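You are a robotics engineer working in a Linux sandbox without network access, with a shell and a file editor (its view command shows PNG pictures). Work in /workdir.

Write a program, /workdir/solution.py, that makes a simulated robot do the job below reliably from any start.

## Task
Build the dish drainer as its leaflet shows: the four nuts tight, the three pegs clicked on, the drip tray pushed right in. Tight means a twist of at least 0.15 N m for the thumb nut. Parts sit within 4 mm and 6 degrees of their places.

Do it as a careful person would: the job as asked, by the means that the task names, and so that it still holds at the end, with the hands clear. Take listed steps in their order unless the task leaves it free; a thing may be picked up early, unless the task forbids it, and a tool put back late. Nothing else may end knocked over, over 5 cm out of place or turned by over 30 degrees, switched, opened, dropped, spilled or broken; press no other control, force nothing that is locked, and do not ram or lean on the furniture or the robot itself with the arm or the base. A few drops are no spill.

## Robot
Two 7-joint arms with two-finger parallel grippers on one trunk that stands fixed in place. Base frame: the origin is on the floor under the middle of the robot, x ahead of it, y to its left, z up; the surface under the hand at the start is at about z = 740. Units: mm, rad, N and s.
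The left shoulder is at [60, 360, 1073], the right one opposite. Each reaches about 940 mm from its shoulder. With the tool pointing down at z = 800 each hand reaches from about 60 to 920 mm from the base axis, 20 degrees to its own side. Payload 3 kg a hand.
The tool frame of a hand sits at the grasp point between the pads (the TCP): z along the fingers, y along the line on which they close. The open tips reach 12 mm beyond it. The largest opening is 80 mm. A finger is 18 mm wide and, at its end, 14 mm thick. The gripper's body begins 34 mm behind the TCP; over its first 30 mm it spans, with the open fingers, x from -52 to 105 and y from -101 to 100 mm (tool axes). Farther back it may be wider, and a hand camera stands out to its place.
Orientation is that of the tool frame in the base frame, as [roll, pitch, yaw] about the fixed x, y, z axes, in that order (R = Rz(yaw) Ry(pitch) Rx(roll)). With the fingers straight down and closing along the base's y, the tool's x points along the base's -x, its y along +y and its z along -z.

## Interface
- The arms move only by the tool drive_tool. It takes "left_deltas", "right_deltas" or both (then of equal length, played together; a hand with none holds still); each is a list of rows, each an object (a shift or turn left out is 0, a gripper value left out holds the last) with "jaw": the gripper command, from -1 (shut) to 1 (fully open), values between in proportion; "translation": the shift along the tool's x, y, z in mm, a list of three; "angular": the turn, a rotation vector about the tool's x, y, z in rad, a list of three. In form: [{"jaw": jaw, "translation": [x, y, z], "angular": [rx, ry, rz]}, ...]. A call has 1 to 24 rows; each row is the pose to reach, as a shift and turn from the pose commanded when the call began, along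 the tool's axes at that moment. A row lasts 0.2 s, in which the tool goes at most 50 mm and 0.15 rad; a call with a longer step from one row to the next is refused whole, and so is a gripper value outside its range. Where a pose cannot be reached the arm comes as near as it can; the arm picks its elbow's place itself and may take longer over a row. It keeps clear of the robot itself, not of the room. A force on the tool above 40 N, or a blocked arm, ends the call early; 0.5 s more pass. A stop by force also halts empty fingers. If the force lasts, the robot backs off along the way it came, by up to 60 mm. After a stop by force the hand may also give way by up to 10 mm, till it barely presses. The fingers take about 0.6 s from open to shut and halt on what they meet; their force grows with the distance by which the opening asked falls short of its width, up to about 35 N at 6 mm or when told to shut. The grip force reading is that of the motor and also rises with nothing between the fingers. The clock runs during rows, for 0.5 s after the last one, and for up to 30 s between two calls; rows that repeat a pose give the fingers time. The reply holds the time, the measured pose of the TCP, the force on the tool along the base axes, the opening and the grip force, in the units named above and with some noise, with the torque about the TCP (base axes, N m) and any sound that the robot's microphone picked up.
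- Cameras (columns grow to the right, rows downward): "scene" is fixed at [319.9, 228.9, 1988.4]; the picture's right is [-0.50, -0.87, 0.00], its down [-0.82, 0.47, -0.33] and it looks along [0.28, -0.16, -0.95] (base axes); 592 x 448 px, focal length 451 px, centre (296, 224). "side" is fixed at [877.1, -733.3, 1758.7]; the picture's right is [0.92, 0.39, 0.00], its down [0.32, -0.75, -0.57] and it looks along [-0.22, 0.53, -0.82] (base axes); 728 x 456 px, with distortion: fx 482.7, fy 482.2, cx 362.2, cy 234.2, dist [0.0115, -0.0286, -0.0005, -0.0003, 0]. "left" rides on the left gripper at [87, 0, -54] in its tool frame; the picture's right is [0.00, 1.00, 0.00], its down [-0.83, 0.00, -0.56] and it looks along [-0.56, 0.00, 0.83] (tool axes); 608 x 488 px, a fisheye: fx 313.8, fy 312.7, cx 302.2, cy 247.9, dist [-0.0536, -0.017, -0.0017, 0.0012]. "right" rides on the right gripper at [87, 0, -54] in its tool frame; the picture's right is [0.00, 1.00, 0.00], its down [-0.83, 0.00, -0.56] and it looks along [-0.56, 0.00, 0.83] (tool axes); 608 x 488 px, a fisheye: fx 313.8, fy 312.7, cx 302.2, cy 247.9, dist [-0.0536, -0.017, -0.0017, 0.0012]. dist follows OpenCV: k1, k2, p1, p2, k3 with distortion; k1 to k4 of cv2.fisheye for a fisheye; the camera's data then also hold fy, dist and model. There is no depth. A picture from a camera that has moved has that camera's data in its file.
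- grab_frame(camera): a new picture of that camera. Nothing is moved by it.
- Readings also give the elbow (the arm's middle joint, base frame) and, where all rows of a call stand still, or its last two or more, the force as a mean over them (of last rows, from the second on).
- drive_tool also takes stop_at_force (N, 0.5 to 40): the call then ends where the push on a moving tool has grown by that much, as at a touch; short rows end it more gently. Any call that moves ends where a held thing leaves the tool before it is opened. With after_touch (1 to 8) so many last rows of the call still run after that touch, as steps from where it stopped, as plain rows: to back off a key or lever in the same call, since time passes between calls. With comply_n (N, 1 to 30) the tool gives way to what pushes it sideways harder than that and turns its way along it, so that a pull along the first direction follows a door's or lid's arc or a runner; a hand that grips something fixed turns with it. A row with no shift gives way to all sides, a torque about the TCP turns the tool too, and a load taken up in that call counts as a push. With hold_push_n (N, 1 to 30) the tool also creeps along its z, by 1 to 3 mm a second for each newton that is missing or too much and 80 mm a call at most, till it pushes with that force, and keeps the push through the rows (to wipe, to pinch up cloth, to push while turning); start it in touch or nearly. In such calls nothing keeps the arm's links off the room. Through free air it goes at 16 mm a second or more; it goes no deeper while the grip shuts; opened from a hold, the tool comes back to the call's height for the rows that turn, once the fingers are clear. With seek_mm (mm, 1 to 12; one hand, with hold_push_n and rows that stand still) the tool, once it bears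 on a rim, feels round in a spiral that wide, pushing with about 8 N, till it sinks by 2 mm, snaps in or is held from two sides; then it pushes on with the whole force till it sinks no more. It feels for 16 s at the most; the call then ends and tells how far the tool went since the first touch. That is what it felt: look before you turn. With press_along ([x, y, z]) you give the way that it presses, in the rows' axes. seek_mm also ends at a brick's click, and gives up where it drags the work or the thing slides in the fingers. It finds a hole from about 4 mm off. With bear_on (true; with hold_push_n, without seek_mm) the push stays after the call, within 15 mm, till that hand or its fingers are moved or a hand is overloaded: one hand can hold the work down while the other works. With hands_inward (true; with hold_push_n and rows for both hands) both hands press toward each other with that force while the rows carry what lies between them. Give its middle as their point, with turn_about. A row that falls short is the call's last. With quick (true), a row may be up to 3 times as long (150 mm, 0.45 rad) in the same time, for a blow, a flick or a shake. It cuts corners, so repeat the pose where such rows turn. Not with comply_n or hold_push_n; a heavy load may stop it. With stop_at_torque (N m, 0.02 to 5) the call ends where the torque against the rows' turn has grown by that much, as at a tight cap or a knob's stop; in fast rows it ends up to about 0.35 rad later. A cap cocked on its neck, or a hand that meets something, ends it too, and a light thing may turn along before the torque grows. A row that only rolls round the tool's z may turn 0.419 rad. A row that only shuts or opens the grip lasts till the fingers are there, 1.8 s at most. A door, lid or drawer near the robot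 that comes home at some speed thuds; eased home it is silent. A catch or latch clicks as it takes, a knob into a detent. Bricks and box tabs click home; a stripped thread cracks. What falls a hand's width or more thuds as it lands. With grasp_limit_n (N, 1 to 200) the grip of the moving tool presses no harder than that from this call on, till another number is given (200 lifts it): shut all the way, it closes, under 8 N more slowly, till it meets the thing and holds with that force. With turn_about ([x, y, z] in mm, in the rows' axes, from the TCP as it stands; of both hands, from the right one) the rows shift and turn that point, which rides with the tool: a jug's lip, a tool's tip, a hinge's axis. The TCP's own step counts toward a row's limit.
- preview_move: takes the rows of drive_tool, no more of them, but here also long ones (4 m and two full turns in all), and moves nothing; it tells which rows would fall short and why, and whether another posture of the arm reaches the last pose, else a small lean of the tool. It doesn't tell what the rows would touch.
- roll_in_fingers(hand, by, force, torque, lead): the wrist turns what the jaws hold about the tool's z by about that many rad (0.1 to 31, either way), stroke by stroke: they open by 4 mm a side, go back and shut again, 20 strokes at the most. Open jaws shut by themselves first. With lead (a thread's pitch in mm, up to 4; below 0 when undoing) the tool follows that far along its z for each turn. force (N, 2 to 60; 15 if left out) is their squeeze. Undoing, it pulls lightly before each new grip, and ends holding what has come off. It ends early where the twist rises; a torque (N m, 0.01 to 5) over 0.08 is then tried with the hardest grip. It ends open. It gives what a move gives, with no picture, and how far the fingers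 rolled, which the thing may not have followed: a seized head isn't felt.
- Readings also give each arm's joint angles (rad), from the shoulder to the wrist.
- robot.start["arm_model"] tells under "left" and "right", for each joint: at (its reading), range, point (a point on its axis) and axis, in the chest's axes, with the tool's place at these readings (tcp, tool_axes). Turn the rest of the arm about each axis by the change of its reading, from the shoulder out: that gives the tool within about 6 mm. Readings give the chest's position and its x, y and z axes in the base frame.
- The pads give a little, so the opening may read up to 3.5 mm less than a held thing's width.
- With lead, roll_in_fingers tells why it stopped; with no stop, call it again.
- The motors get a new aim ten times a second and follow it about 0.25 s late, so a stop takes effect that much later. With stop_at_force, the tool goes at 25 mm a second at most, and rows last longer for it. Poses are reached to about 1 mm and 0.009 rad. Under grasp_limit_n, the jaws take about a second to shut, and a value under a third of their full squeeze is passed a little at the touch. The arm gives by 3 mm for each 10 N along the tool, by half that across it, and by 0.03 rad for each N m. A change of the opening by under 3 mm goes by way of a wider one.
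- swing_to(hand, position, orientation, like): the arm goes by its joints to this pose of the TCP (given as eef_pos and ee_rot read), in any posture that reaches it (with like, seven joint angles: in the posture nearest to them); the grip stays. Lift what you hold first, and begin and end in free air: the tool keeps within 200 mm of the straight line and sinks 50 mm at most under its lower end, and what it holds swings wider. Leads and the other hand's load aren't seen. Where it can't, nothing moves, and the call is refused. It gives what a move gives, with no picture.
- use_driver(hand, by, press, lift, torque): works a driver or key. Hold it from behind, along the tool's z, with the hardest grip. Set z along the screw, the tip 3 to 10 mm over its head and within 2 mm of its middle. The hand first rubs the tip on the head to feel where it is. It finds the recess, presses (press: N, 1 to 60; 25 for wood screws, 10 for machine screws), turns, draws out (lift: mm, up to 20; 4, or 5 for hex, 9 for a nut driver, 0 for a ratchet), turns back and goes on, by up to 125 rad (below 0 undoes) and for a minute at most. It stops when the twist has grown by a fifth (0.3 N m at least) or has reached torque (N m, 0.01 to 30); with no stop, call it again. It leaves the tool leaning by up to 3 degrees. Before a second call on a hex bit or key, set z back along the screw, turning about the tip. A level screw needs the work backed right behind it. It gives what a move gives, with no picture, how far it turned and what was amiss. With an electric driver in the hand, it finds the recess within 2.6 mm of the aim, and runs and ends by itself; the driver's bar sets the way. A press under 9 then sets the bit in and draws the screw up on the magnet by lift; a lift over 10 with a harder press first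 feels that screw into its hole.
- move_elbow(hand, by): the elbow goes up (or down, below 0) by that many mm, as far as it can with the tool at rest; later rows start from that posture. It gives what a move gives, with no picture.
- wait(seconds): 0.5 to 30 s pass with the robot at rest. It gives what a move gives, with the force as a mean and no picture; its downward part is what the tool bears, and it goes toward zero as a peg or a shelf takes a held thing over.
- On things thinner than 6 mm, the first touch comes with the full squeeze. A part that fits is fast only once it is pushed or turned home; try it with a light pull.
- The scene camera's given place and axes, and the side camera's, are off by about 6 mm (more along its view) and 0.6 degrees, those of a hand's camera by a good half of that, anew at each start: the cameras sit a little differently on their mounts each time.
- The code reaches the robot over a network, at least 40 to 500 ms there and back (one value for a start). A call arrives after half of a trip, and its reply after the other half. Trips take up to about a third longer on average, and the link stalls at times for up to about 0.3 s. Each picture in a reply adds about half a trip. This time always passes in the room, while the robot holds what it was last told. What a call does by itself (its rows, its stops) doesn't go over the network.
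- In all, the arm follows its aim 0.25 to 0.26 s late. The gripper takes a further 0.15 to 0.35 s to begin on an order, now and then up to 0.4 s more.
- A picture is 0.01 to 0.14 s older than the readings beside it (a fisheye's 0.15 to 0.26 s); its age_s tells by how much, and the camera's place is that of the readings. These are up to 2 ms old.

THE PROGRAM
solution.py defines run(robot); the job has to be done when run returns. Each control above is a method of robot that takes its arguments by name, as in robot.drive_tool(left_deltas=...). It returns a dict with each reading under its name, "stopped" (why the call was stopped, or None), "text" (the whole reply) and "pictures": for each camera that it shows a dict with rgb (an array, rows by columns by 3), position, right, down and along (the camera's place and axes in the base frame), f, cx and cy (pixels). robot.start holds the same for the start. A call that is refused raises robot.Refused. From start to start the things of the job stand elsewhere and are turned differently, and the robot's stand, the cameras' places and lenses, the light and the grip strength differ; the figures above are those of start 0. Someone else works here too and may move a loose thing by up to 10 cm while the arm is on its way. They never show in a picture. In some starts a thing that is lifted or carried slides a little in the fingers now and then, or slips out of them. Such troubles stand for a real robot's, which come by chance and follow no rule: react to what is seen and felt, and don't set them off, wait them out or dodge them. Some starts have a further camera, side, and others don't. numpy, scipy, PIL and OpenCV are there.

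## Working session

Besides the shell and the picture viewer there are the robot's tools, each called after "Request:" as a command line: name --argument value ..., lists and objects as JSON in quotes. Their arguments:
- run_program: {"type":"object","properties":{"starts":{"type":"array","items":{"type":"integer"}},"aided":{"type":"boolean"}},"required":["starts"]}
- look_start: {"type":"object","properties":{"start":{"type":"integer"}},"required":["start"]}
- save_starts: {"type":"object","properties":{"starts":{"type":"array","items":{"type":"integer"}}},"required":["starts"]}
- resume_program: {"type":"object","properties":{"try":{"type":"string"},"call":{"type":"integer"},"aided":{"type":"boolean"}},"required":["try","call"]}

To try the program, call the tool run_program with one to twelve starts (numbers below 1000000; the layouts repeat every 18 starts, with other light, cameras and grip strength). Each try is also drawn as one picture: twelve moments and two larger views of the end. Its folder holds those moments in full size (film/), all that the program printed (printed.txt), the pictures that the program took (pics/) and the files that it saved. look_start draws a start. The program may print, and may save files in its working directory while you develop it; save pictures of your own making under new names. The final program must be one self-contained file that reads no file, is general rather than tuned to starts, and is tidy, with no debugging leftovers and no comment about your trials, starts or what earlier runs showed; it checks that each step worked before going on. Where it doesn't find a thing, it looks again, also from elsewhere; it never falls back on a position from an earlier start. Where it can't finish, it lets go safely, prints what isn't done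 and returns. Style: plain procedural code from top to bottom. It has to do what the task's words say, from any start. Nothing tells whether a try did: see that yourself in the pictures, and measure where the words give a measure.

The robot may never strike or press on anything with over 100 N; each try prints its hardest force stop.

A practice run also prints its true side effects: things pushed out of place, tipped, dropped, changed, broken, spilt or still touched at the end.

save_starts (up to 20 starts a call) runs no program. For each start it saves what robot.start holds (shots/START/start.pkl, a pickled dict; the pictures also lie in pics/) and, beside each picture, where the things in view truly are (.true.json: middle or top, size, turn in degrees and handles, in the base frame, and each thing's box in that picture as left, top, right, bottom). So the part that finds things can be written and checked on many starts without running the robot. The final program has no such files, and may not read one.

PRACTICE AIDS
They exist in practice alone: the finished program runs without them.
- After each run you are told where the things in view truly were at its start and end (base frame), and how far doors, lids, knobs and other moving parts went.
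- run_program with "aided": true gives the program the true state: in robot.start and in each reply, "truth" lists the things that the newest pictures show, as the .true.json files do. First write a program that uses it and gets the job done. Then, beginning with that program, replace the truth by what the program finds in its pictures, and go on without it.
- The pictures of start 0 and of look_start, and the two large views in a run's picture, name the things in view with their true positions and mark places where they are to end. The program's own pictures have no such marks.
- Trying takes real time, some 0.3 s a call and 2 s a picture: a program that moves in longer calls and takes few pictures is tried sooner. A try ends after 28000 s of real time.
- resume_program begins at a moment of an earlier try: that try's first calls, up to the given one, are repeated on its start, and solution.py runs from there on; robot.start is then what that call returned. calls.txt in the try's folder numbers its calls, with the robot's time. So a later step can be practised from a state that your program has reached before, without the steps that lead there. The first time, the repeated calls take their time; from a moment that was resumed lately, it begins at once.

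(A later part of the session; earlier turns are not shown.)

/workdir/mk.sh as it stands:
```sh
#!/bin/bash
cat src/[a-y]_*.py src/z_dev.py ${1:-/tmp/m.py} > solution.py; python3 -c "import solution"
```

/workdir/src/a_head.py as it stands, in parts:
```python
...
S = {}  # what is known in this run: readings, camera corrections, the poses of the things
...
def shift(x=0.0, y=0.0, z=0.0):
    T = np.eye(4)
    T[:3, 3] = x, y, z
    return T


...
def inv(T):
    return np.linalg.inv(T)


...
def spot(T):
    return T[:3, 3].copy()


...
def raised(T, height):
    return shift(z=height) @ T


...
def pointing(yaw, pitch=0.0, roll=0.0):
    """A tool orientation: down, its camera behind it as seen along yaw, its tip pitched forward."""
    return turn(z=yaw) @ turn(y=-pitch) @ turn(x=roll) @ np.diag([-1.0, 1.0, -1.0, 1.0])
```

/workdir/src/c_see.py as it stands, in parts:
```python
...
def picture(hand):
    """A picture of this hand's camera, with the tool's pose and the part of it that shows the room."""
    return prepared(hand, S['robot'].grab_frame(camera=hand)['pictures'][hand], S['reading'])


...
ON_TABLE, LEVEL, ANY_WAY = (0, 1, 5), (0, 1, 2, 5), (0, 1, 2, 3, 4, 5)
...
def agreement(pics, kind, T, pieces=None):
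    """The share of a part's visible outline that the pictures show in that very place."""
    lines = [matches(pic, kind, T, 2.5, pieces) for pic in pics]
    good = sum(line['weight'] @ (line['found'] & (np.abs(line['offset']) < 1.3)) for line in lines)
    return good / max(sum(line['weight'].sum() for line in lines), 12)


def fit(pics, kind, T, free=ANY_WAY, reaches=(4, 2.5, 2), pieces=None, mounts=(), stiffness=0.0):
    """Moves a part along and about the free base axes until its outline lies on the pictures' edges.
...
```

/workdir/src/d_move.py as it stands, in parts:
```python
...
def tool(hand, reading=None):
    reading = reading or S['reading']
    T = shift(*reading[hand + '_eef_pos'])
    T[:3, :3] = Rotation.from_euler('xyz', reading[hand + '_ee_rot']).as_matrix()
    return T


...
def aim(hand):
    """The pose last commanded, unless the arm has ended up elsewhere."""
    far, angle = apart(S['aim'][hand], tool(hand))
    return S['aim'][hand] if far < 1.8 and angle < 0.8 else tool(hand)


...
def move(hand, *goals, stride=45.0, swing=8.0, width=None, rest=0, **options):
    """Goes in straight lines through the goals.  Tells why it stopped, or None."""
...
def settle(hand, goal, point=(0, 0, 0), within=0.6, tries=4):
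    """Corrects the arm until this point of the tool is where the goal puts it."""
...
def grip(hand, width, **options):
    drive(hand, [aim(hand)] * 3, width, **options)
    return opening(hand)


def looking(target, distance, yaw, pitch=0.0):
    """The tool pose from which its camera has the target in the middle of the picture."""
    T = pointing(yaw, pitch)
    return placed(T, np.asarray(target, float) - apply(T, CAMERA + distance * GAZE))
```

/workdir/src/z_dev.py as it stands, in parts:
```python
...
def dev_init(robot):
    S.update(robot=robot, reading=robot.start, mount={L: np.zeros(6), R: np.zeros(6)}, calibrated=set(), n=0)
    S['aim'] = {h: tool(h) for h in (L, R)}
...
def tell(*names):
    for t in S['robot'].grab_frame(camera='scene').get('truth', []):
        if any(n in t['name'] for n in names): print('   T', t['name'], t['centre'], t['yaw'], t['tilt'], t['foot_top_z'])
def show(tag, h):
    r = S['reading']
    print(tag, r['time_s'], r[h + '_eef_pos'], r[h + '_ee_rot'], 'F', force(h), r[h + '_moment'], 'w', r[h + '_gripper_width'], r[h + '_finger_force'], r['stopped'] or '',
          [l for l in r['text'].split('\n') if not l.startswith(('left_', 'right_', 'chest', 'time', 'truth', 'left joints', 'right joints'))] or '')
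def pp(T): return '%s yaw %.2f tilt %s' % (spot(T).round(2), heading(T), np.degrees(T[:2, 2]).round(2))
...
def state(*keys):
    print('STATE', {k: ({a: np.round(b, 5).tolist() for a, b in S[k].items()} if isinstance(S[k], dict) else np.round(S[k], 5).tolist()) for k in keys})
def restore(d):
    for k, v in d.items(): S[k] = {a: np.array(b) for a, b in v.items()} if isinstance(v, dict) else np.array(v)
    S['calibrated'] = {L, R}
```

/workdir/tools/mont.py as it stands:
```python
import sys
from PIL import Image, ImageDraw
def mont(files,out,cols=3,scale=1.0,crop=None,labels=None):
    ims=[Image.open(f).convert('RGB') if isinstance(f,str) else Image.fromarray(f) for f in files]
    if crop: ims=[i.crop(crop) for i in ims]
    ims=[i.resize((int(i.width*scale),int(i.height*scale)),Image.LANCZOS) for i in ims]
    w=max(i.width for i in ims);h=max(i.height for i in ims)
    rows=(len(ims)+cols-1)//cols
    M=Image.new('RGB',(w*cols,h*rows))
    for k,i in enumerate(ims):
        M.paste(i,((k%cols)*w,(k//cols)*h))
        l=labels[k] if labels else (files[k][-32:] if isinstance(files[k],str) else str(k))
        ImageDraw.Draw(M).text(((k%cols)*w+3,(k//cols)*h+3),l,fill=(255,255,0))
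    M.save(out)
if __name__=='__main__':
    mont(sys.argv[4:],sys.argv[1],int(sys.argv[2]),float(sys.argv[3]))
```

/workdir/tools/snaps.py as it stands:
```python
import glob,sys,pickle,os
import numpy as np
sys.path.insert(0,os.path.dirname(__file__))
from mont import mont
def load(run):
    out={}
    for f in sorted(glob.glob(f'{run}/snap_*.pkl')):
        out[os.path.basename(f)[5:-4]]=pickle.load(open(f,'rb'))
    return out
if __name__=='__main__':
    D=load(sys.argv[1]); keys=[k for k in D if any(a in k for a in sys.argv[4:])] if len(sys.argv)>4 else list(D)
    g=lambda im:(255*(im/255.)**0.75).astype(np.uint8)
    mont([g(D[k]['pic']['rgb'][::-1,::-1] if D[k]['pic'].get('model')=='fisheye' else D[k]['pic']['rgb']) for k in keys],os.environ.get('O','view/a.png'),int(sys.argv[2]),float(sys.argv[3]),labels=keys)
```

```bash
cd /workdir && cat shots/0/pics/000_scene.true.json | head -c 1800; echo; python3 - <<'E'
import json,glob
for s in range(18):
    D={}
    for f in glob.glob(f'shots/{s}/pics/*.true.json'):
        d=json.load(open(f))
        if isinstance(d,dict): d=d.get('things',d.get('truth',d))
        for t in d: D[(t['name'],tuple(t['centre']))]=t
    print(s, len(D), sorted(set(k[0] for k in D)) if s==0 else '')
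E
ls runs/002_start15 runs/003_start15 runs/008_start12; cat runs/008_start12/printed.txt | cut -c1-400
```

```text
{"time_s": 0.0, "things": [{"name": "drainer frame", "centre": [677.0, 50.0, 776.0], "size": [362.0, 195.0, 72.0], "yaw": 3.0, "tilt": 0, "foot_top_z": [740.0, 812.0], "box": [264, 173, 349, 307]}, {"name": "drainer drip tray", "centre": [568.0, 375.0, 760.0], "size": [242.0, 202.0, 24.0], "yaw": -111.0, "tilt": 0, "foot_top_z": [748.0, 772.0], "box": [151, 284, 247, 369]}, {"name": "square post", "centre": [839.0, -295.0, 831.0], "size": [12.0, 12.0, 167.0], "yaw": -90.0, "tilt": 0, "foot_top_z": [748.0, 915.0], "box": [353, 111, 364, 140]}, {"name": "square post", "centre": [839.0, -385.0, 831.0], "size": [12.0, 12.0, 167.0], "yaw": -90.0, "tilt": 0, "foot_top_z": [748.0, 915.0], "box": [378, 97, 391, 127]}, {"name": "square post", "centre": [919.0, -295.0, 831.0], "size": [12.0, 12.0, 167.0], "yaw": -90.0, "tilt": 0, "foot_top_z": [748.0, 915.0], "box": [339, 90, 349, 120]}, {"name": "square post", "centre": [919.0, -385.0, 831.0], "size": [12.0, 12.0, 167.0], "yaw": -90.0, "tilt": 0, "foot_top_z": [748.0, 915.0], "box": [364, 77, 375, 108]}, {"name": "upper basket", "centre": [859.0, 391.0, 774.0], "size": [303.0, 210.0, 53.0], "yaw": -92.0, "tilt": 0, "foot_top_z": [748.0, 801.0], "box": [83, 186, 208, 290]}, {"name": "drainer cutlery cup", "centre": [637.0, -522.0, 794.0], "size": [57.0, 85.0, 100.0], "yaw": -84.0, "tilt": 11, "foot_top_z": [740.0, 849.0], "box": [437, 129, 468, 168]}, {"name": "thumb nut", "centre": [612.0, -152.0, 749.0], "size": [26.0, 26.0, 19.0], "yaw": 13.0, "tilt": 0, "foot_top_z": [740.0, 759.0], "box": [351, 218, 360, 228]}, {"name": "thumb nut", "centre": [489.0, -345.0, 749.0], "size": [26.0, 26.0, 19.0], "yaw": -39.0, "tilt":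 0, "foot_top_z": [740.0, 759.0], "box": [429, 221, 439, 231]}, {"name": "thumb nut", "centre": [559.0, -395.0, 
0 16 ['drainer cutlery cup', 'drainer drip tray', 'drainer frame', 'glass peg', 'parts board', 'square post', 'thumb nut', 'upper basket']
1 16 
2 16 
3 16 
4 16 
5 16 
6 16 
7 16 
8 16 
9 16 
10 16 
11 16 
12 16 
13 16 
14 16 
15 16 
16 16 
17 16 
runs/002_start15:
pics

runs/003_start15:
calls.txt
film
film.png
pics
printed.txt
snap_001_left.pkl
snap_002_left.pkl
snap_003_left.pkl
snap_004_left.pkl
snap_005_left.pkl
snap_006_left.pkl
snap_007_left.pkl
snap_008_left.pkl
snap_009_left.pkl
snap_010_left.pkl
solution.py

runs/008_start12:
calls.txt
film
film.png
pics
printed.txt
snap_001_left.pkl
snap_002_left.pkl
snap_003_left.pkl
snap_004_right.pkl
snap_005_right.pkl
snap_006_right.pkl
snap_007_tray.pkl
solution.py
down 7.6 [507.3, 10.0, 801.8] [-3.007, -0.003, 2.756] F [-0.4  0.3 -0.6] [-0.05, 0.01, 0.03] w 40.3 0.1  
shut 9.5 [507.2, 9.9, 801.9] [-3.005, -0.003, 2.756] F [-0.07 -0.29 -0.02] [-0.01, 0.05, -0.01] w 5.7 28.5  
lift 13.2 [507.6, 9.9, 901.6] [-3.007, 0.0, 2.759] F [-0.3  -0.58 -6.8 ] [0.02, -0.02, -0.04] w 5.7 29.4  
   T drainer frame [512.0, -54.0, 821.0] -22.0 32 [739.0, 903.0]
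down 22.1 [645.1, -40.0, 814.5] [-3.009, 0.002, 1.569] F [-6.71  6.36 15.82] [0.03, 0.08, 0.06] w 5.7 28.6  
open 24.6 [645.1, -40.0, 814.5] [-3.009, 0.002, 1.565] F [-0.18  0.12 -0.52] [-0.04, 0.02, 0.01] w 39.6 0.1  
[559.4  -38.74 740.  ] yaw -89.96 tilt [0. 0.] {'left': array([ 0.45, -2.01, -5.22, -0.01, -0.  , -0.  ]), 'right': array([ 0.58, -0.38,  3.59, -0.  ,  0.01,  0.  ])} 0.29183030128479004
[559.36 -38.69 741.02] yaw -90.03 tilt [0. 0.] {'left': array([ 0.25, -0.92, -5.91, -0.01, -0.  ,  0.  ]), 'right': array([ 1.23,  0.59,  2.77, -0.  ,  0.01,  0.  ])} 0.7848145961761475 [np.float64(0.99), np.float64(0.99), np.float64(0.97), np.float64(0.99), np.float64(0.99), np.float64(0.97)]
   T drainer frame [559.0, -67.0, 776.0] -90.0 0 [740.0, 812.0]
[399.49 347.67 748.  ] yaw -91.92 tilt [0. 0.] 0.9959041685877966
STATE {'mount': {'left': [0.25211, -0.91536, -5.90957, -0.00957, -0.0015, 0.00047], 'right': [1.2337, 0.58621, 2.77053, -0.00201, 0.00809, 0.00081]}, 'frame': [[-0.00044, 1.0, 0.0, 559.3611], [-1.0, -0.00044, 0.0, -38.69229], [0.0, 0.0, 1.0, 741.01587], [0.0, 0.0, 0.0, 1.0]], 'tray': [[-0.0335, 0.99944, 0.0, 399.49125], [-0.99944, -0.0335, 0.0, 347.67297], [0.0, 0.0, 1.0, 748.0], [0.0, 0.0, 0.0, 1
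```

```bash
cd /workdir && python3 - <<'E'
import json,glob,pickle
import numpy as np, cv2
LAY={}
for s in range(18):
    D={}
    for f in glob.glob(f'shots/{s}/pics/*.true.json'):
        d=json.load(open(f))['things']
        for t in d: D[(t['name'],tuple(t['centre']))]=t
    LAY[s]=list(D.values())
pickle.dump(LAY,open('tools/layouts.pkl','wb'))
col={'drainer frame':(0,0,0),'drainer drip tray':(120,120,120),'square post':(200,0,0),'upper basket':(60,60,60),'drainer cutlery cup':(160,160,0),'thumb nut':(0,0,255),'glass peg':(0,180,0),'parts board':(120,190,230)}
ims=[]
for s in range(18):
    im=np.full((330,500,3),255,np.uint8)
    px=lambda x,y:(int(250-y/2.9),int(330-(x-150)/2.9))
    for x in range(200,1101,100): cv2.line(im,px(x,720),px(x,-720),(235,235,235)); cv2.putText(im,str(x),px(x,715),0,0.3,(0,0,0))
    for y in range(-600,601,200): cv2.line(im,px(150,y),px(1100,y),(235,235,235))
    for t in sorted(LAY[s],key=lambda t:t['name']!='parts board'):
        a=np.radians(t['yaw']);c=np.array(t['centre'][:2]);ex=np.array([np.cos(a),np.sin(a)]);ey=np.array([-ex[1],ex[0]])
        w,h=t['size'][0]/2,t['size'][1]/2
        P=[c+i*w*ex+j*h*ey for i,j in((1,1),(1,-1),(-1,-1),(-1,1))]
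        cv2.polylines(im,[np.array([px(*p) for p in P])],True,col[t['name']],1,cv2.LINE_AA)
        if t['name'] in('drainer frame','drainer drip tray','upper basket'):
            cv2.line(im,px(*c),px(*(c-ey*h)),(255,0,255)); cv2.line(im,px(*c),px(*(c+ex*w)),(0,0,255))
    cv2.putText(im,str(s),(470,15),0,0.5,(0,0,0))
    ims.append(im)
for k in range(2):
    cv2.imwrite(f'view/lay{k}.png',np.vstack([np.hstack(ims[k*9+r*3:k*9+r*3+3]) for r in range(3)]))
E
```

```text
(no output)
```

View /workdir/view/lay0.png

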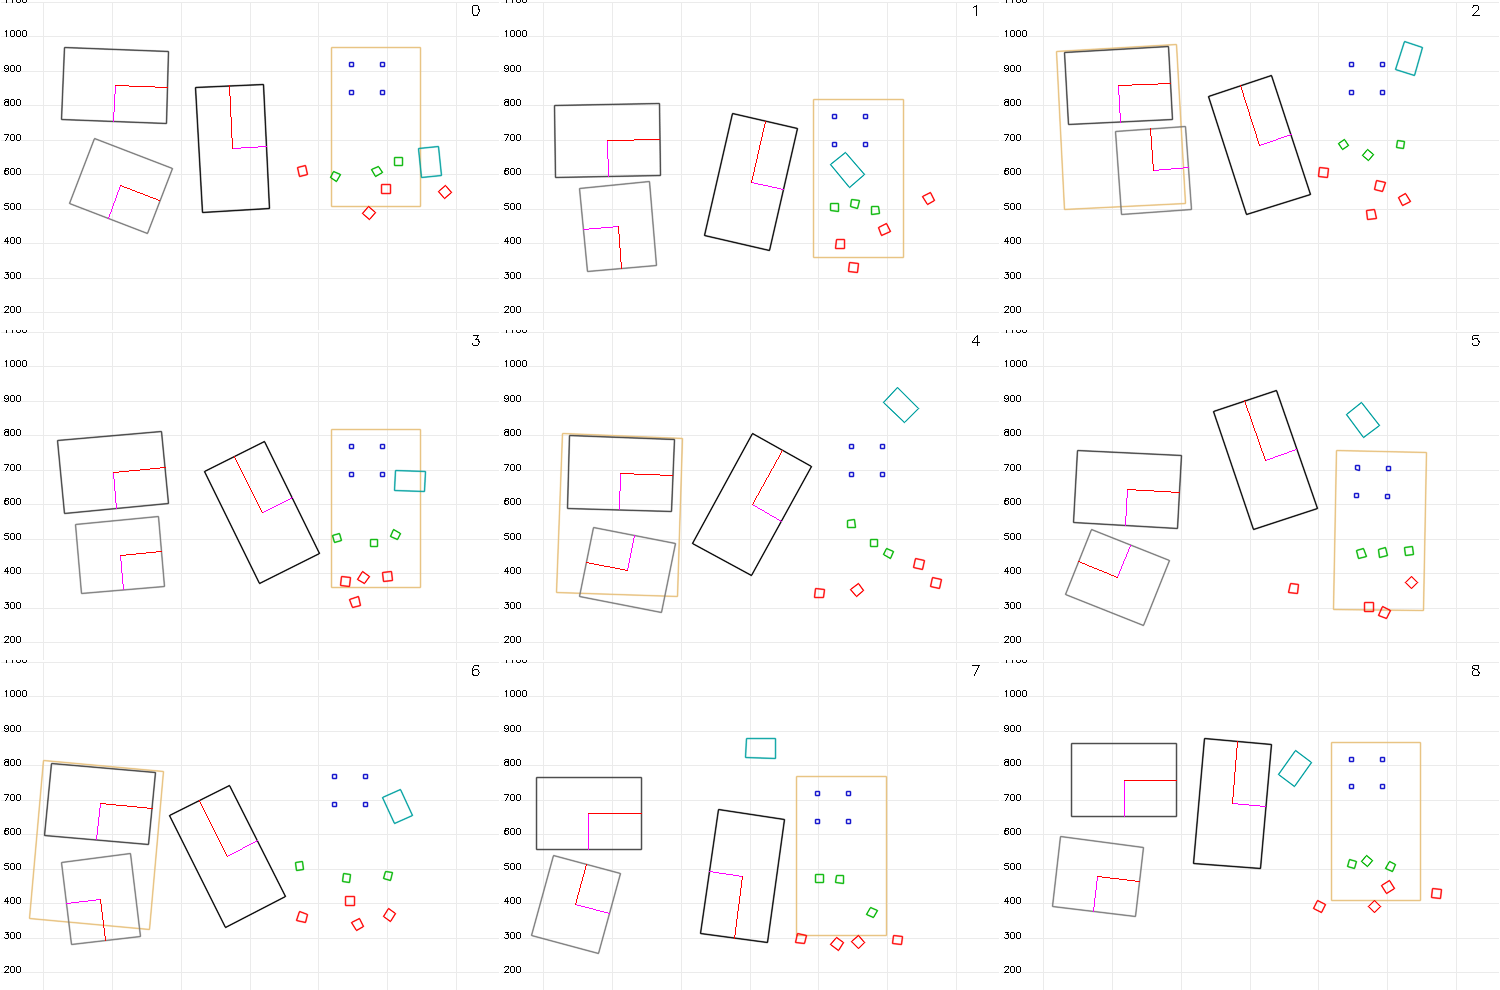

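View /workdir/view/lay1.png

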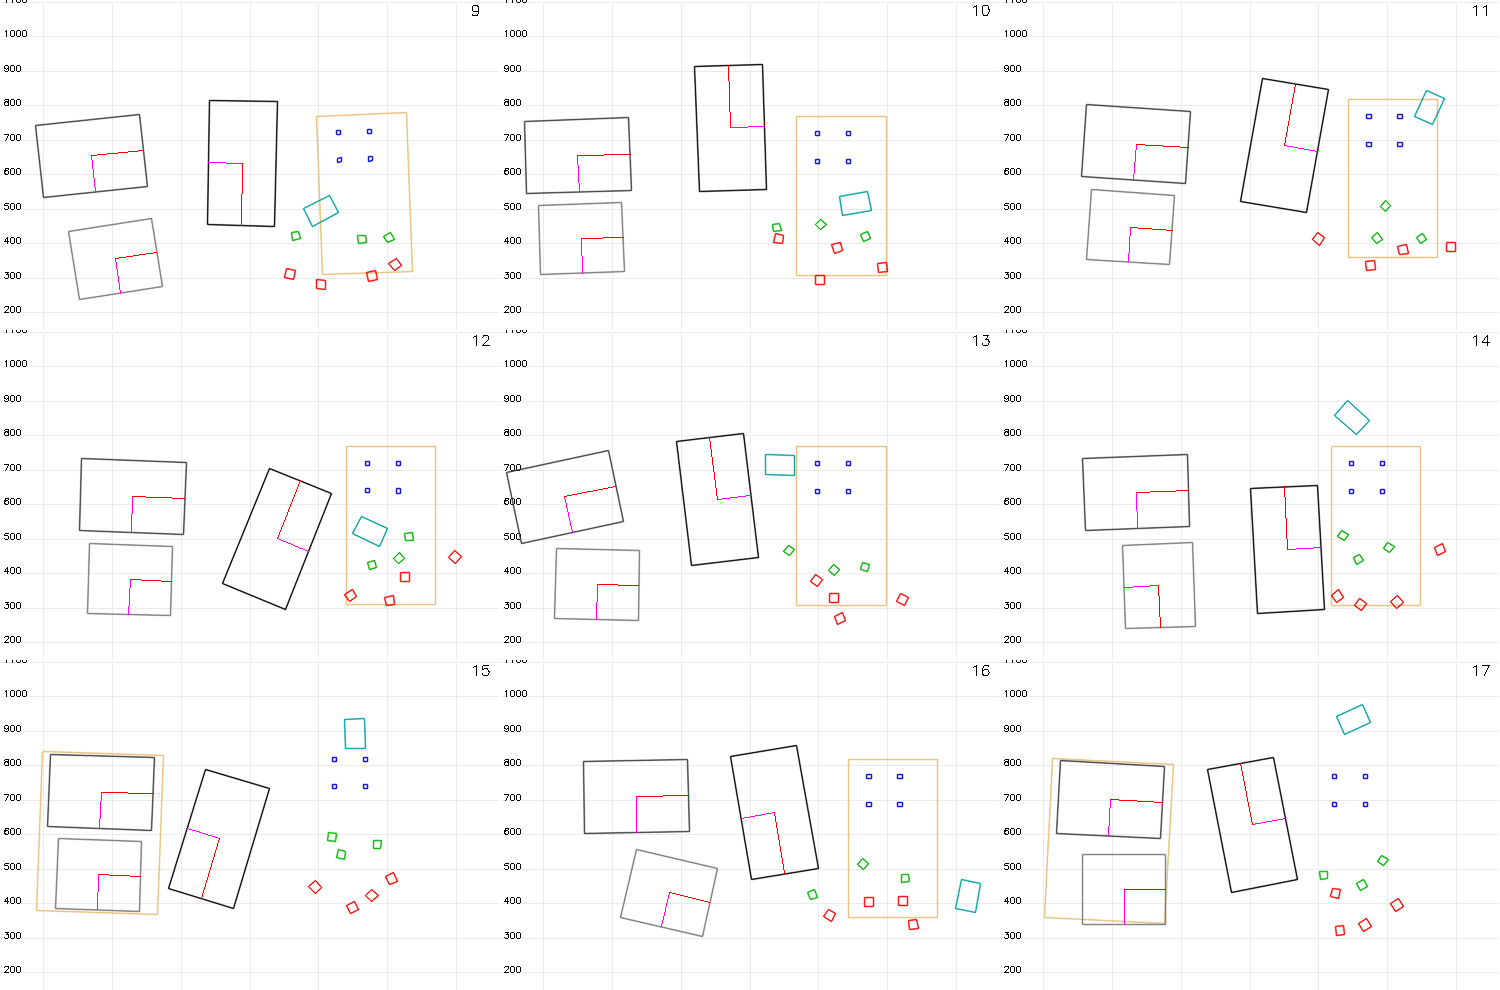

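```bash
cd /workdir && cat runs/008_start12/calls.txt | cut -c1-150 | tail -8; grep STATE runs/008_start12/printed.txt; tail -40 runs/008_start12/solution.py; O=view/a.png python3 tools/snaps.py runs/008_start12 3 0.8 left tray 004; ls pics | head
```

```text
20 48.8 s drive_tool
21 49.0 s grab_frame
22 53.4 s drive_tool
23 53.5 s grab_frame
24 57.3 s drive_tool
25 58.3 s grab_frame
26 60.9 s drive_tool
27 61.0 s grab_frame
STATE {'mount': {'left': [0.25211, -0.91536, -5.90957, -0.00957, -0.0015, 0.00047], 'right': [1.2337, 0.58621, 2.77053, -0.00201, 0.00809, 0.00081]}, 'frame': [[-0.00044, 1.0, 0.0, 559.3611], [-1.0, -0.00044, 0.0, -38.69229], [0.0, 0.0, 1.0, 741.01587], [0.0, 0.0, 0.0, 1.0]], 'tray': [[-0.0335, 0.99944, 0.0, 399.49125], [-0.99944, -0.0335, 0.0, 347.67297], [0.0, 0.0, 1.0, 748.0], [0.0, 0.0, 0.0, 1.0]]}
def show(tag, h):
    r = S['reading']
    print(tag, r['time_s'], r[h + '_eef_pos'], r[h + '_ee_rot'], 'F', force(h), r[h + '_moment'], 'w', r[h + '_gripper_width'], r[h + '_finger_force'], r['stopped'] or '',
          [l for l in r['text'].split('\n') if not l.startswith(('left_', 'right_', 'chest', 'time', 'truth', 'left joints', 'right joints'))] or '')
def pp(T): return '%s yaw %.2f tilt %s' % (spot(T).round(2), heading(T), np.degrees(T[:2, 2]).round(2))
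_picture = picture
def picture(hand, name=''):
    pic = _picture(hand); S['n'] += 1
    with open('snap_%03d_%s.pkl' % (S['n'], name or hand), 'wb') as f:
        pickle.dump({'pic': {k: v for k, v in pic.items() if k not in ('dark', 'teal', 'blue', 'free')}, 'read': {k: v for k, v in S['reading'].items() if k not in ('pictures', 'truth')}, 'mount': dict(S['mount'])}, f)
    return pic
def state(*keys):
    print('STATE', {k: ({a: np.round(b, 5).tolist() for a, b in S[k].items()} if isinstance(S[k], dict) else np.round(S[k], 5).tolist()) for k in keys})
def restore(d):
    for k, v in d.items(): S[k] = {a: np.array(b) for a, b in v.items()} if isinstance(v, dict) else np.array(v)
    S['calibrated'] = {L, R}
def run(robot):
    dev_init(robot)
    F=truth('frame')[0]
    move(R,placed(pointing(0),[400,-500,1060]))
    g=shift(0,85,FRAME_RIM)@turn(x=-7.7)@shift(0,0,-5)@pointing(0); g=F@g
    move(L,raised(g,120),width=40); move(L,g@shift(z=-30),g,stride=20,rest=1); show('down',L)
    grip(L,0); show('shut',L)
    move(L,raised(g,100),stride=12,rest=3); show('lift',L); tell('frame')
    F2=shift(560,-40,740)@turn(z=-90); g2=F2@inv(F)@g
    move(L,raised(g2,100),stride=15,swing=4); move(L,raised(g2,2),stride=12,rest=3); show('down',L)
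    grip(L,40); show('open',L); move(L,raised(g2,120),width=40)
    c=spot(F2)+[0,-20,40]; pics=[]
    for yaw,pitch,d in ((-90,0,280),(0,25,260),(70,-20,280)):
        move(L,looking(c,d,yaw,pitch),rest=2,width=80); pics.append(picture(L))
    move(L,placed(pointing(0),[400,400,1000]))
    for yaw,pitch,d in ((-60,0,280),(0,25,260),(90,-20,280)):
        move(R,looking(c,d,yaw,pitch),rest=2); pics.append(picture(R))
    move(R,placed(pointing(0),[400,-400,1060]))
    t=time.time()
    F2=fit(pics,'frame',F2,ON_TABLE,(14,10,6),pieces=[0,1,2,3,4,5,9,10],mounts=(L,R)); print(pp(F2),S['mount'],time.time()-t)
    F2=fit(pics,'frame',F2,LEVEL,(4,3,2,2),mounts=(L,R)); print(pp(F2),S['mount'],time.time()-t,[round(agreement([p],'frame',F2),2) for p in pics])
    S['calibrated']={L,R}; S['frame']=F2; tell('frame')
    T=truth('tray')[0]; move(L,looking(spot(T),270,0,-25),rest=2); p=picture(L,'tray'); T=fit([p],'tray',T,ON_TABLE,(6,4,2)); print(pp(T),agreement([p],'tray',T)); S['tray']=T
    state('mount','frame','tray')
```

View /workdir/view/a.png

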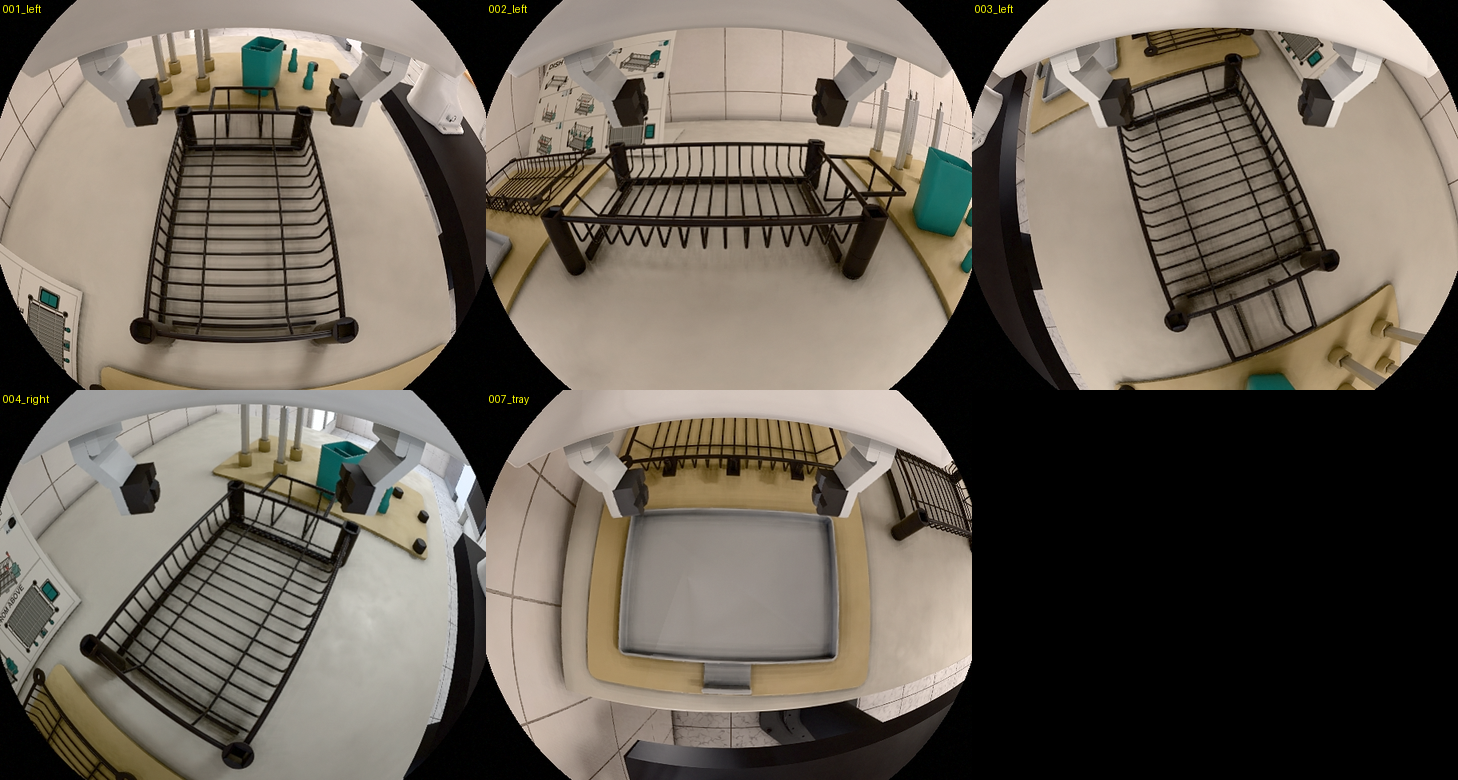

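```bash
cd /workdir && cat > /tmp/m.py <<'E'
def run(robot):
    dev_init(robot)
    restore({'mount': {'left': [0.25211, -0.91536, -5.90957, -0.00957, -0.0015, 0.00047], 'right': [1.2337, 0.58621, 2.77053, -0.00201, 0.00809, 0.00081]}, 'frame': [[-0.00044, 1.0, 0.0, 559.3611], [-1.0, -0.00044, 0.0, -38.69229], [0.0, 0.0, 1.0, 740.0], [0.0, 0.0, 0.0, 1.0]], 'tray': [[-0.0335, 0.99944, 0.0, 399.49125], [-0.99944, -0.0335, 0.0, 347.67297], [0.0, 0.0, 1.0, 748.0], [0.0, 0.0, 0.0, 1.0]]})
    for k in ('frame','tray'):
        u,_,vt=np.linalg.svd(S[k][:3,:3]); S[k][:3,:3]=u@vt
    F,T=S['frame'],S['tray']
    G=shift(0,-113.8,16.5)@pointing(0)
    g=T@G
    move(L,raised(g,150),width=18); move(L,raised(g,30),rest=1); p=picture(L,'pre'); print('pre',pp(fit([p],'tray',T,ON_TABLE)),agreement([p],'tray',T))
    move(L,g,stride=8,rest=1,stop_at_force=10); settle(L,g); show('down',L)
    grip(L,0); show('shut',L)
    move(L,raised(g,40),stride=8,rest=3); show('lift',L); tell('tray')
    p=picture(L,'held'); H=fit([p],'tray',tool(L)@inv(G),ANY_WAY,(10,6,4,2,2)); print('held',pp(H),agreement([p],'tray',H))
    G2=inv(H)@tool(L)
    a=F@shift(0,-190,0)
    move(L,raised(a,45)@G2,stride=25,rest=1); show('over',L)
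    move(L,raised(a,3)@G2,stride=10,rest=2); settle(L,raised(a,3)@G2,inv(G2)[:3]@[0,85,0,1]); show('low',L); tell('tray')
    p=picture(L,'low'); H=fit([p],'tray',tool(L)@inv(G2),ANY_WAY,(4,2,2)); print('held',pp(H),agreement([p],'tray',H)); print('frame',pp(fit([p],'frame',F,ON_TABLE)))
    for y in (-165,-150,-120,-85):
        move(L,F@shift(0,y,1.5)@G2,stride=5,rest=1,stop_at_force=6); show('in %d'%y,L)
    tell('tray','frame')
    grip(L,18); show('open',L); move(L,raised(aim(L),80),stride=20); picture(L,'after'); tell('tray','frame')
    P=shift(0,-116.8-10,16)@pointing(90,20)
    move(L,F@shift(0,-100,100)@P,width=0); move(L,F@shift(0,-100,0)@P,stride=20,rest=1); show('behind',L); picture(L,'behind')
    for y in (-60,-30,-15,-10,-6,-3,0,3,6):
        move(L,F@shift(0,y,0)@P,stride=5,rest=3,stop_at_force=15); show('push %d'%y,L)
        if y>-7: tell('tray','frame')
    move(L,F@shift(0,-20,0)@P); move(L,looking(spot(F),250,0,10),rest=2,width=80); p=picture(L,'end')
    F=fit([p],'frame',F,ON_TABLE,(8,5,3,2)); print('frame',pp(F)); T=fit([p],'tray',F,ON_TABLE,(8,5,3,2)); print('tray',pp(T),agreement([p],'tray',T))
    S['frame']=F; state('frame')
E
./mk.sh
```

```text
(no output)
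```

Request:
resume_program --try "008_start12" --call 27 --aided true

```text
start 12: the program ran to its end; ended at 140 s after 66 calls; force stops 0; side effects: none; picture: runs/010_start12/film.png
truly, at the start (base frame, mm): drainer frame middle [502.0, -79.0, 776.0], turned -22.0 degrees; drainer drip tray middle [383.0, 348.0, 760.0], turned -92.0 degrees; square post middle [641.0, -340.0, 831.0], turned -90.0 degrees; square post middle [640.0, -430.0, 831.0], turned -90.0 degrees; square post middle [721.0, -340.0, 831.0], turned -90.0 degrees; square post middle [720.0, -430.0, 831.0], turned -90.0 degrees; upper basket middle [624.0, 340.0, 774.0], turned -92.0 degrees; drainer cutlery cup middle [523.0, -349.0, 798.0], turned 154.0 degrees; thumb nut middle [337.0, -292.0, 757.0], turned -147.0 degrees; thumb nut middle [322.0, -405.0, 757.0], turned -170.0 degrees; thumb nut middle [391.0, -450.0, 757.0], turned -177.0 degrees; thumb nut middle [448.0, -595.0, 749.0], turned -39.0 degrees; glass peg middle [425.0, -354.0, 779.0], turned -164.0 degrees; glass peg middle [445.0, -432.0, 779.0], turned 44.0 degrees; glass peg middle [507.0, -461.0, 779.0], turned -176.0 degrees; parts board middle [540.0, -409.0, 759.0], turned -90.0 degrees
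truly, at the end (base frame, mm): drainer frame middle [559.0, -68.0, 776.0], turned -90.0 degrees; drainer drip tray middle [383.0, 348.0, 760.0], turned -92.0 degrees; square post middle [641.0, -340.0, 831.0], turned -90.0 degrees; square post middle [640.0, -430.0, 831.0], turned -90.0 degrees; square post middle [721.0, -340.0, 831.0], turned -90.0 degrees; square post middle [720.0, -430.0, 831.0], turned -90.0 degrees; upper basket middle [624.0, 340.0, 774.0], turned -92.0 degrees; drainer cutlery cup middle [523.0, -349.0, 798.0], turned 154.0 degrees; thumb nut middle [337.0, -292.0, 757.0], turned -147.0 degrees; thumb nut middle [322.0, -405.0, 757.0], turned -170.0 degrees; thumb nut middle [391.0, -450.0, 757.0], turned -177.0 degrees; thumb nut middle [448.0, -595.0, 749.0], turned -39.0 degrees; glass peg middle [425.0, -354.0, 779.0], turned -164.0 degrees; glass peg middle [445.0, -432.0, 779.0], turned 44.0 degrees; glass peg middle [507.0, -461.0, 779.0], turned -176.0 degrees; parts board middle [540.0, -409.0, 759.0], turned -90.0 degrees
as far as the arm can: row 2 (row 2: the arm would meet the robot's body; short by 4.0 mm and 0.0 rad)"]
   T drainer frame [559.0, -68.0, 776.0] -90.0 0 [740.0, 812.0]
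   T drainer drip tray [383.0, 348.0, 760.0] -92.0 0 [748.0, 772.0]
open 106.0 [301.1, 318.2, 872.4] [-3.079, -0.038, 1.665] F [-0.09  0.21  0.09] [-0.02, 0.02, 0.02] w 17.7 0.0  
   T drainer frame [559.0, -68.0, 776.0] -90.0 0 [740.0, 812.0]
   T drainer drip tray [383.0, 348.0, 760.0] -92.0 0 [748.0, 772.0]
behind 115.4 [331.7, -39.3, 756.5] [3.14, 0.346, -3.14] F [ 0.2 -0.7 -0.6] [-0.01, 0.05, 0.01] w 0.0 22.7  
push -60 119.4 [371.8, -38.5, 755.5] [3.14, 0.346, -3.14] F [-0.21 -0.34 -0.15] [0.0, 0.04, 0.02] w 0.0 23.0  
push -30 122.5 [401.9, -39.4, 754.9] [3.14, 0.346, -3.14] F [-0.17 -0.01 -0.09] [0.01, 0.03, -0.02] w 0.0 22.3  
push -15 125.1 [417.0, -38.7, 754.7] [3.14, 0.346, -3.14] F [0.35 0.16 0.06] [0.0, 0.0, -0.02] w 0.0 22.9  
push -10 127.4 [421.6, -39.5, 754.8] [3.14, 0.346, -3.14] F [-0.1   0.17 -0.05] [0.01, 0.0, 0.0] w 0.0 22.0  
push -6 128.9 [426.2, -39.1, 754.6] [3.14, 0.346, -3.14] F [-0.2   0.01  0.07] [-0.04, -0.02, -0.01] w 0.0 22.5  
   T drainer frame [559.0, -68.0, 776.0] -90.0 0 [740.0, 812.0]
   T drainer drip tray [383.0, 348.0, 760.0] -92.0 0 [748.0, 772.0]
push -3 130.6 [428.7, -38.9, 754.5] [3.14, 0.346, -3.14] F [-0.34  0.19 -0.01] [0.01, 0.0, -0.01] w 0.0 22.8  
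   T drainer frame [559.0, -68.0, 776.0] -90.0 0 [740.0, 812.0]
   T drainer drip tray [383.0, 348.0, 760.0] -92.0 0 [748.0, 772.0]
push 0 132.3 [432.2, -39.0, 754.5] [3.14, 0.346, -3.14] F [ 0.11 -0.24  0.19] [0.01, 0.02, 0.0] w 0.0 22.2  
   T drainer frame [559.0, -68.0, 776.0] -90.0 0 [740.0, 812.0]
   T drainer drip tray [383.0, 348.0, 760.0] -92.0 0 [748.0, 772.0]
push 3 134.0 [434.6, -38.8, 755.8] [3.14, 0.346, -3.14] F [-0.23  0.01  0.1 ] [0.01, -0.02, 0.0] w 0.0 22.9  
   T drainer frame [559.0, -68.0, 776.0] -90.0 0 [740.0, 812.0]
   T drainer drip tray [383.0, 348.0, 760.0] -92.0 0 [748.0, 772.0]
push 6 135.7 [437.7, -38.7, 755.2] [3.14, 0.346, -3.14] F [-0.01  0.12  0.07] [0.0, 0.01, -0.01] w 0.0 23.0  
   T drainer frame [559.0, -68.0, 776.0] -90.0 0 [740.0, 812.0]
   T drainer drip tray [383.0, 348.0, 760.0] -92.0 0 [748.0, 772.0]
frame [560.41 -39.17 740.  ] yaw -90.18 tilt [0. 0.]
tray [556.31 -37.78 740.  ] yaw -90.19 tilt [0. 0.] 0.3664057664537667
STATE {'frame': [[-0.00314, 1.0, 0.0, 560.40911], [-1.0, -0.00314, 0.0, -39.17058], [0.0, 0.0, 1.0, 740.0], [0.0, 0.0, 0.0, 1.0]]}
```

```bash
cd /workdir && head -14 runs/010_start12/printed.txt | cut -c1-700; python3 - <<'E'
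import pickle
d=pickle.load(open('shots/12/start.pkl','rb'))
print(d.keys()); print(d['arm_model']); print(d['text'][:1500])
E
```

```text
pre [399.79 347.51 748.  ] yaw -91.94 tilt [0. 0.] 0.9676807759771473
down 73.6 [306.1, 352.4, 877.7] [-3.088, -0.035, 1.674] F [0.5 0.8 0.3] [-0.04, 0.0, 0.01] w 18.5 0.0  ['left hand out of reach, approached as far as the arm can: row 3 (row 3: joint 2, 4 at its end (1 is at the shoulder); short by 9.0 mm and 0.0 rad)']
shut 75.3 [306.1, 352.4, 877.7] [-3.088, -0.035, 1.674] F [ 0.13 -0.05  0.04] [0.03, -0.02, -0.05] w 0.0 20.9  
lift 76.4 [306.0, 351.3, 876.4] [-3.088, -0.035, 1.674] F [0.  0.2 0.2] [0.01, 0.05, -0.02] w 0.0 20.1  ['left hand out of reach, approached as far as the arm can: row 2 (row 2: joint 2, 4 at its end (1 is at the shoulder); short by 5.0 mm and 0.017 rad)']
   T drainer drip tray [383.0, 348.0, 760.0] -92.0 0 [748.0, 772.0]
held [425.58 342.68 838.23] yaw -83.69 tilt [-3.03  0.1 ] 0.21369300817766032
over 78.2 [301.4, 319.0, 872.8] [-3.088, -0.037, 1.667] F [ 0.6 -0.2  0.7] [0.02, -0.02, 0.04] w 0.0 20.3  ["left hand out of reach, approached as far as the arm can: row 3 (row 3: the arm would meet the robot's body; short by 10.0 mm and 0.0 rad)"]
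low 87.9 [301.1, 318.2, 872.4] [-3.079, -0.038, 1.665] F [-0.8 -0.5  0.1] [0.04, 0.0, -0.02] w 0.0 20.6  ["left hand out of reach, approached as far as the arm can: row 1 (row 1: the arm would meet the robot's body; short by 10.0 mm and 0.0 rad)"]
   T drainer drip tray [383.0, 348.0, 760.0] -92.0 0 [748.0, 772.0]
held [420.11 307.07 832.91] yaw -86.27 tilt [-1.15 -3.11] 0.13752845555530244
frame [562.64 -40.21 740.  ] yaw -89.68 tilt [0. 0.]
in -165 92.4 [301.1, 318.2, 872.4] [-3.079, -0.038, 1.665] F [ 0.4 -0.6  0.1] [-0.01, 0.0, 0.02] w 0.0 20.7  
in -150 96.3 [301.1, 318.2, 872.4] [-3.079, -0.038, 1.665] F [ 0.8 -0.1 -0.2] [0.02, 0.03, -0.01] w 0.0 20.7  
in -120 100.4 [301.0, 318.2, 872.4] [-3.079, -0.038, 1.665] F [-0.8  0.1  0.1] [0.0, -0.01, -0.01] w 0.0 20.4  
dict_keys(['stopped', 'text', 'time_s', 'left_eef_pos', 'left_ee_rot', 'left_wrist_force', 'left_moment', 'left_gripper_width', 'left_finger_force', 'left_joint angles', 'left_elbow', 'right_eef_pos', 'right_ee_rot', 'right_wrist_force', 'right_moment', 'right_gripper_width', 'right_finger_force', 'right_joint angles', 'right_elbow', 'chest position', 'chest axes', 'pictures', 'arm_model'])
{'left': {'at': [0.50213, 0.13404, 0.12339, 1.86803, -0.01798, 1.14057, 0.63216], 'range': [[-2.86234, 2.86234], [-1.72788, 1.72788], [-2.86234, 2.86234], [0.10472, 3.03687], [-2.86234, 2.86234], [-0.57596, 3.12414], [-3.64774, 2.07694]], 'point': [[60.0, 360.0, 0.0], [60.0, 360.0, 0.0], [97.0, 339.7, 313.2], [163.2, 291.7, 302.2], [473.5, 66.5, 217.1], [473.5, 66.5, 217.1], [544.5, 14.5, 110.1]], 'axis': [[0.0, 0.0, -1.0], [0.4812, 0.8766, 0.0], [-0.1171, 0.0643, -0.991], [0.5845, 0.8113, -0.0164], [-0.7334, 0.5368, 0.417], [0.5906, 0.8069, 0.0], [0.0001, 0.0, 1.0]], 'slides': [False, False, False, False, False, False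, False], 'tcp': [544.5, 14.5, 10.1], 'tool_axes': [[-1.0, -0.0004, 0.0001], [-0.0004, 1.0, 0.0], [-0.0001, 0.0, -1.0]]}, 'right': {'at': [-0.15673, -0.19478, 0.00873, 2.36091, 0.00209, 0.97529, -0.14957], 'range': [[-2.86234, 2.86234], [-1.72788, 1.72788], [-2.86234, 2.86234], [0.10472, 3.03687], [-2.86234, 2.86234], [-0.57596, 3.12414], [-3.64774, 2.07694]], 'point': [[60.0, -360.0, 0.0], [60.0, -360.0, 0.0], [-0.4, -350.5, 310.0], [79.7, -362.4, 326.0], [439.8, -416.4, 178.9], [439.8, -416.4, 178.9], [526.8, -429.4, 71.9]], 'axis': [[0.0, 0.0, 1.0], [0.1561, 0.9877, 0.0], [-0.1911, 0.0302, 0.9811], [0.1476, 0.9891, -0.0017], [0.8187, -0.1231, -0.5609], [0.1487, 0.9889, 0.0], [0.0, 0.0, -1.0]], 'slides': [False, False, False, False, False, False, False], 'tcp': [526.9, -429.4, -28.1], 'tool_axes': [[-1.0, -0.0003, 0.0], [-0.0003, 1.0, 0.0], [0.0, 0.0, -1.0]]}}
time_s: 0.0
left_eef_pos: [544.6, 14.7, 1082.8]
left_ee_rot: [-3.141, 0.0, -3.142]
left_wrist_force: [-0.2, 1.3, -0.1]
left_moment: [0.02, -0.01, -0.01]
left_gripper_width: 79.9
left_finger_force: 0.1
left_joint angles: [0.503, 0.134, 0.124, 1.868, -0.017, 1.141, 0.632]
left_elbow: [165.0, 290.5, 1373.8]
right_eef_pos: [527.1, -429.2, 1044.8]
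right_ee_rot: [3.141, 0.0, 3.141]
right_wrist_force: [-0.5, 0.4, -1.1]
right_moment: [0.01, 0.02, -0.03]
right_gripper_width: 79.9
right_finger_force: 0.1
right_joint angles: [-0.157, -0.195, 0.009, 2.361, 0.002, 0.976, -0.15]
right_elbow: [79.7, -363.3, 1400.1]
chest position: [0.1, -0.0, 1073.1]
chest axes: [[1.0, 0.0004, 0.0], [-0.0004, 1.0, 0.0], [0.0, 0.0, 1.0]]
```

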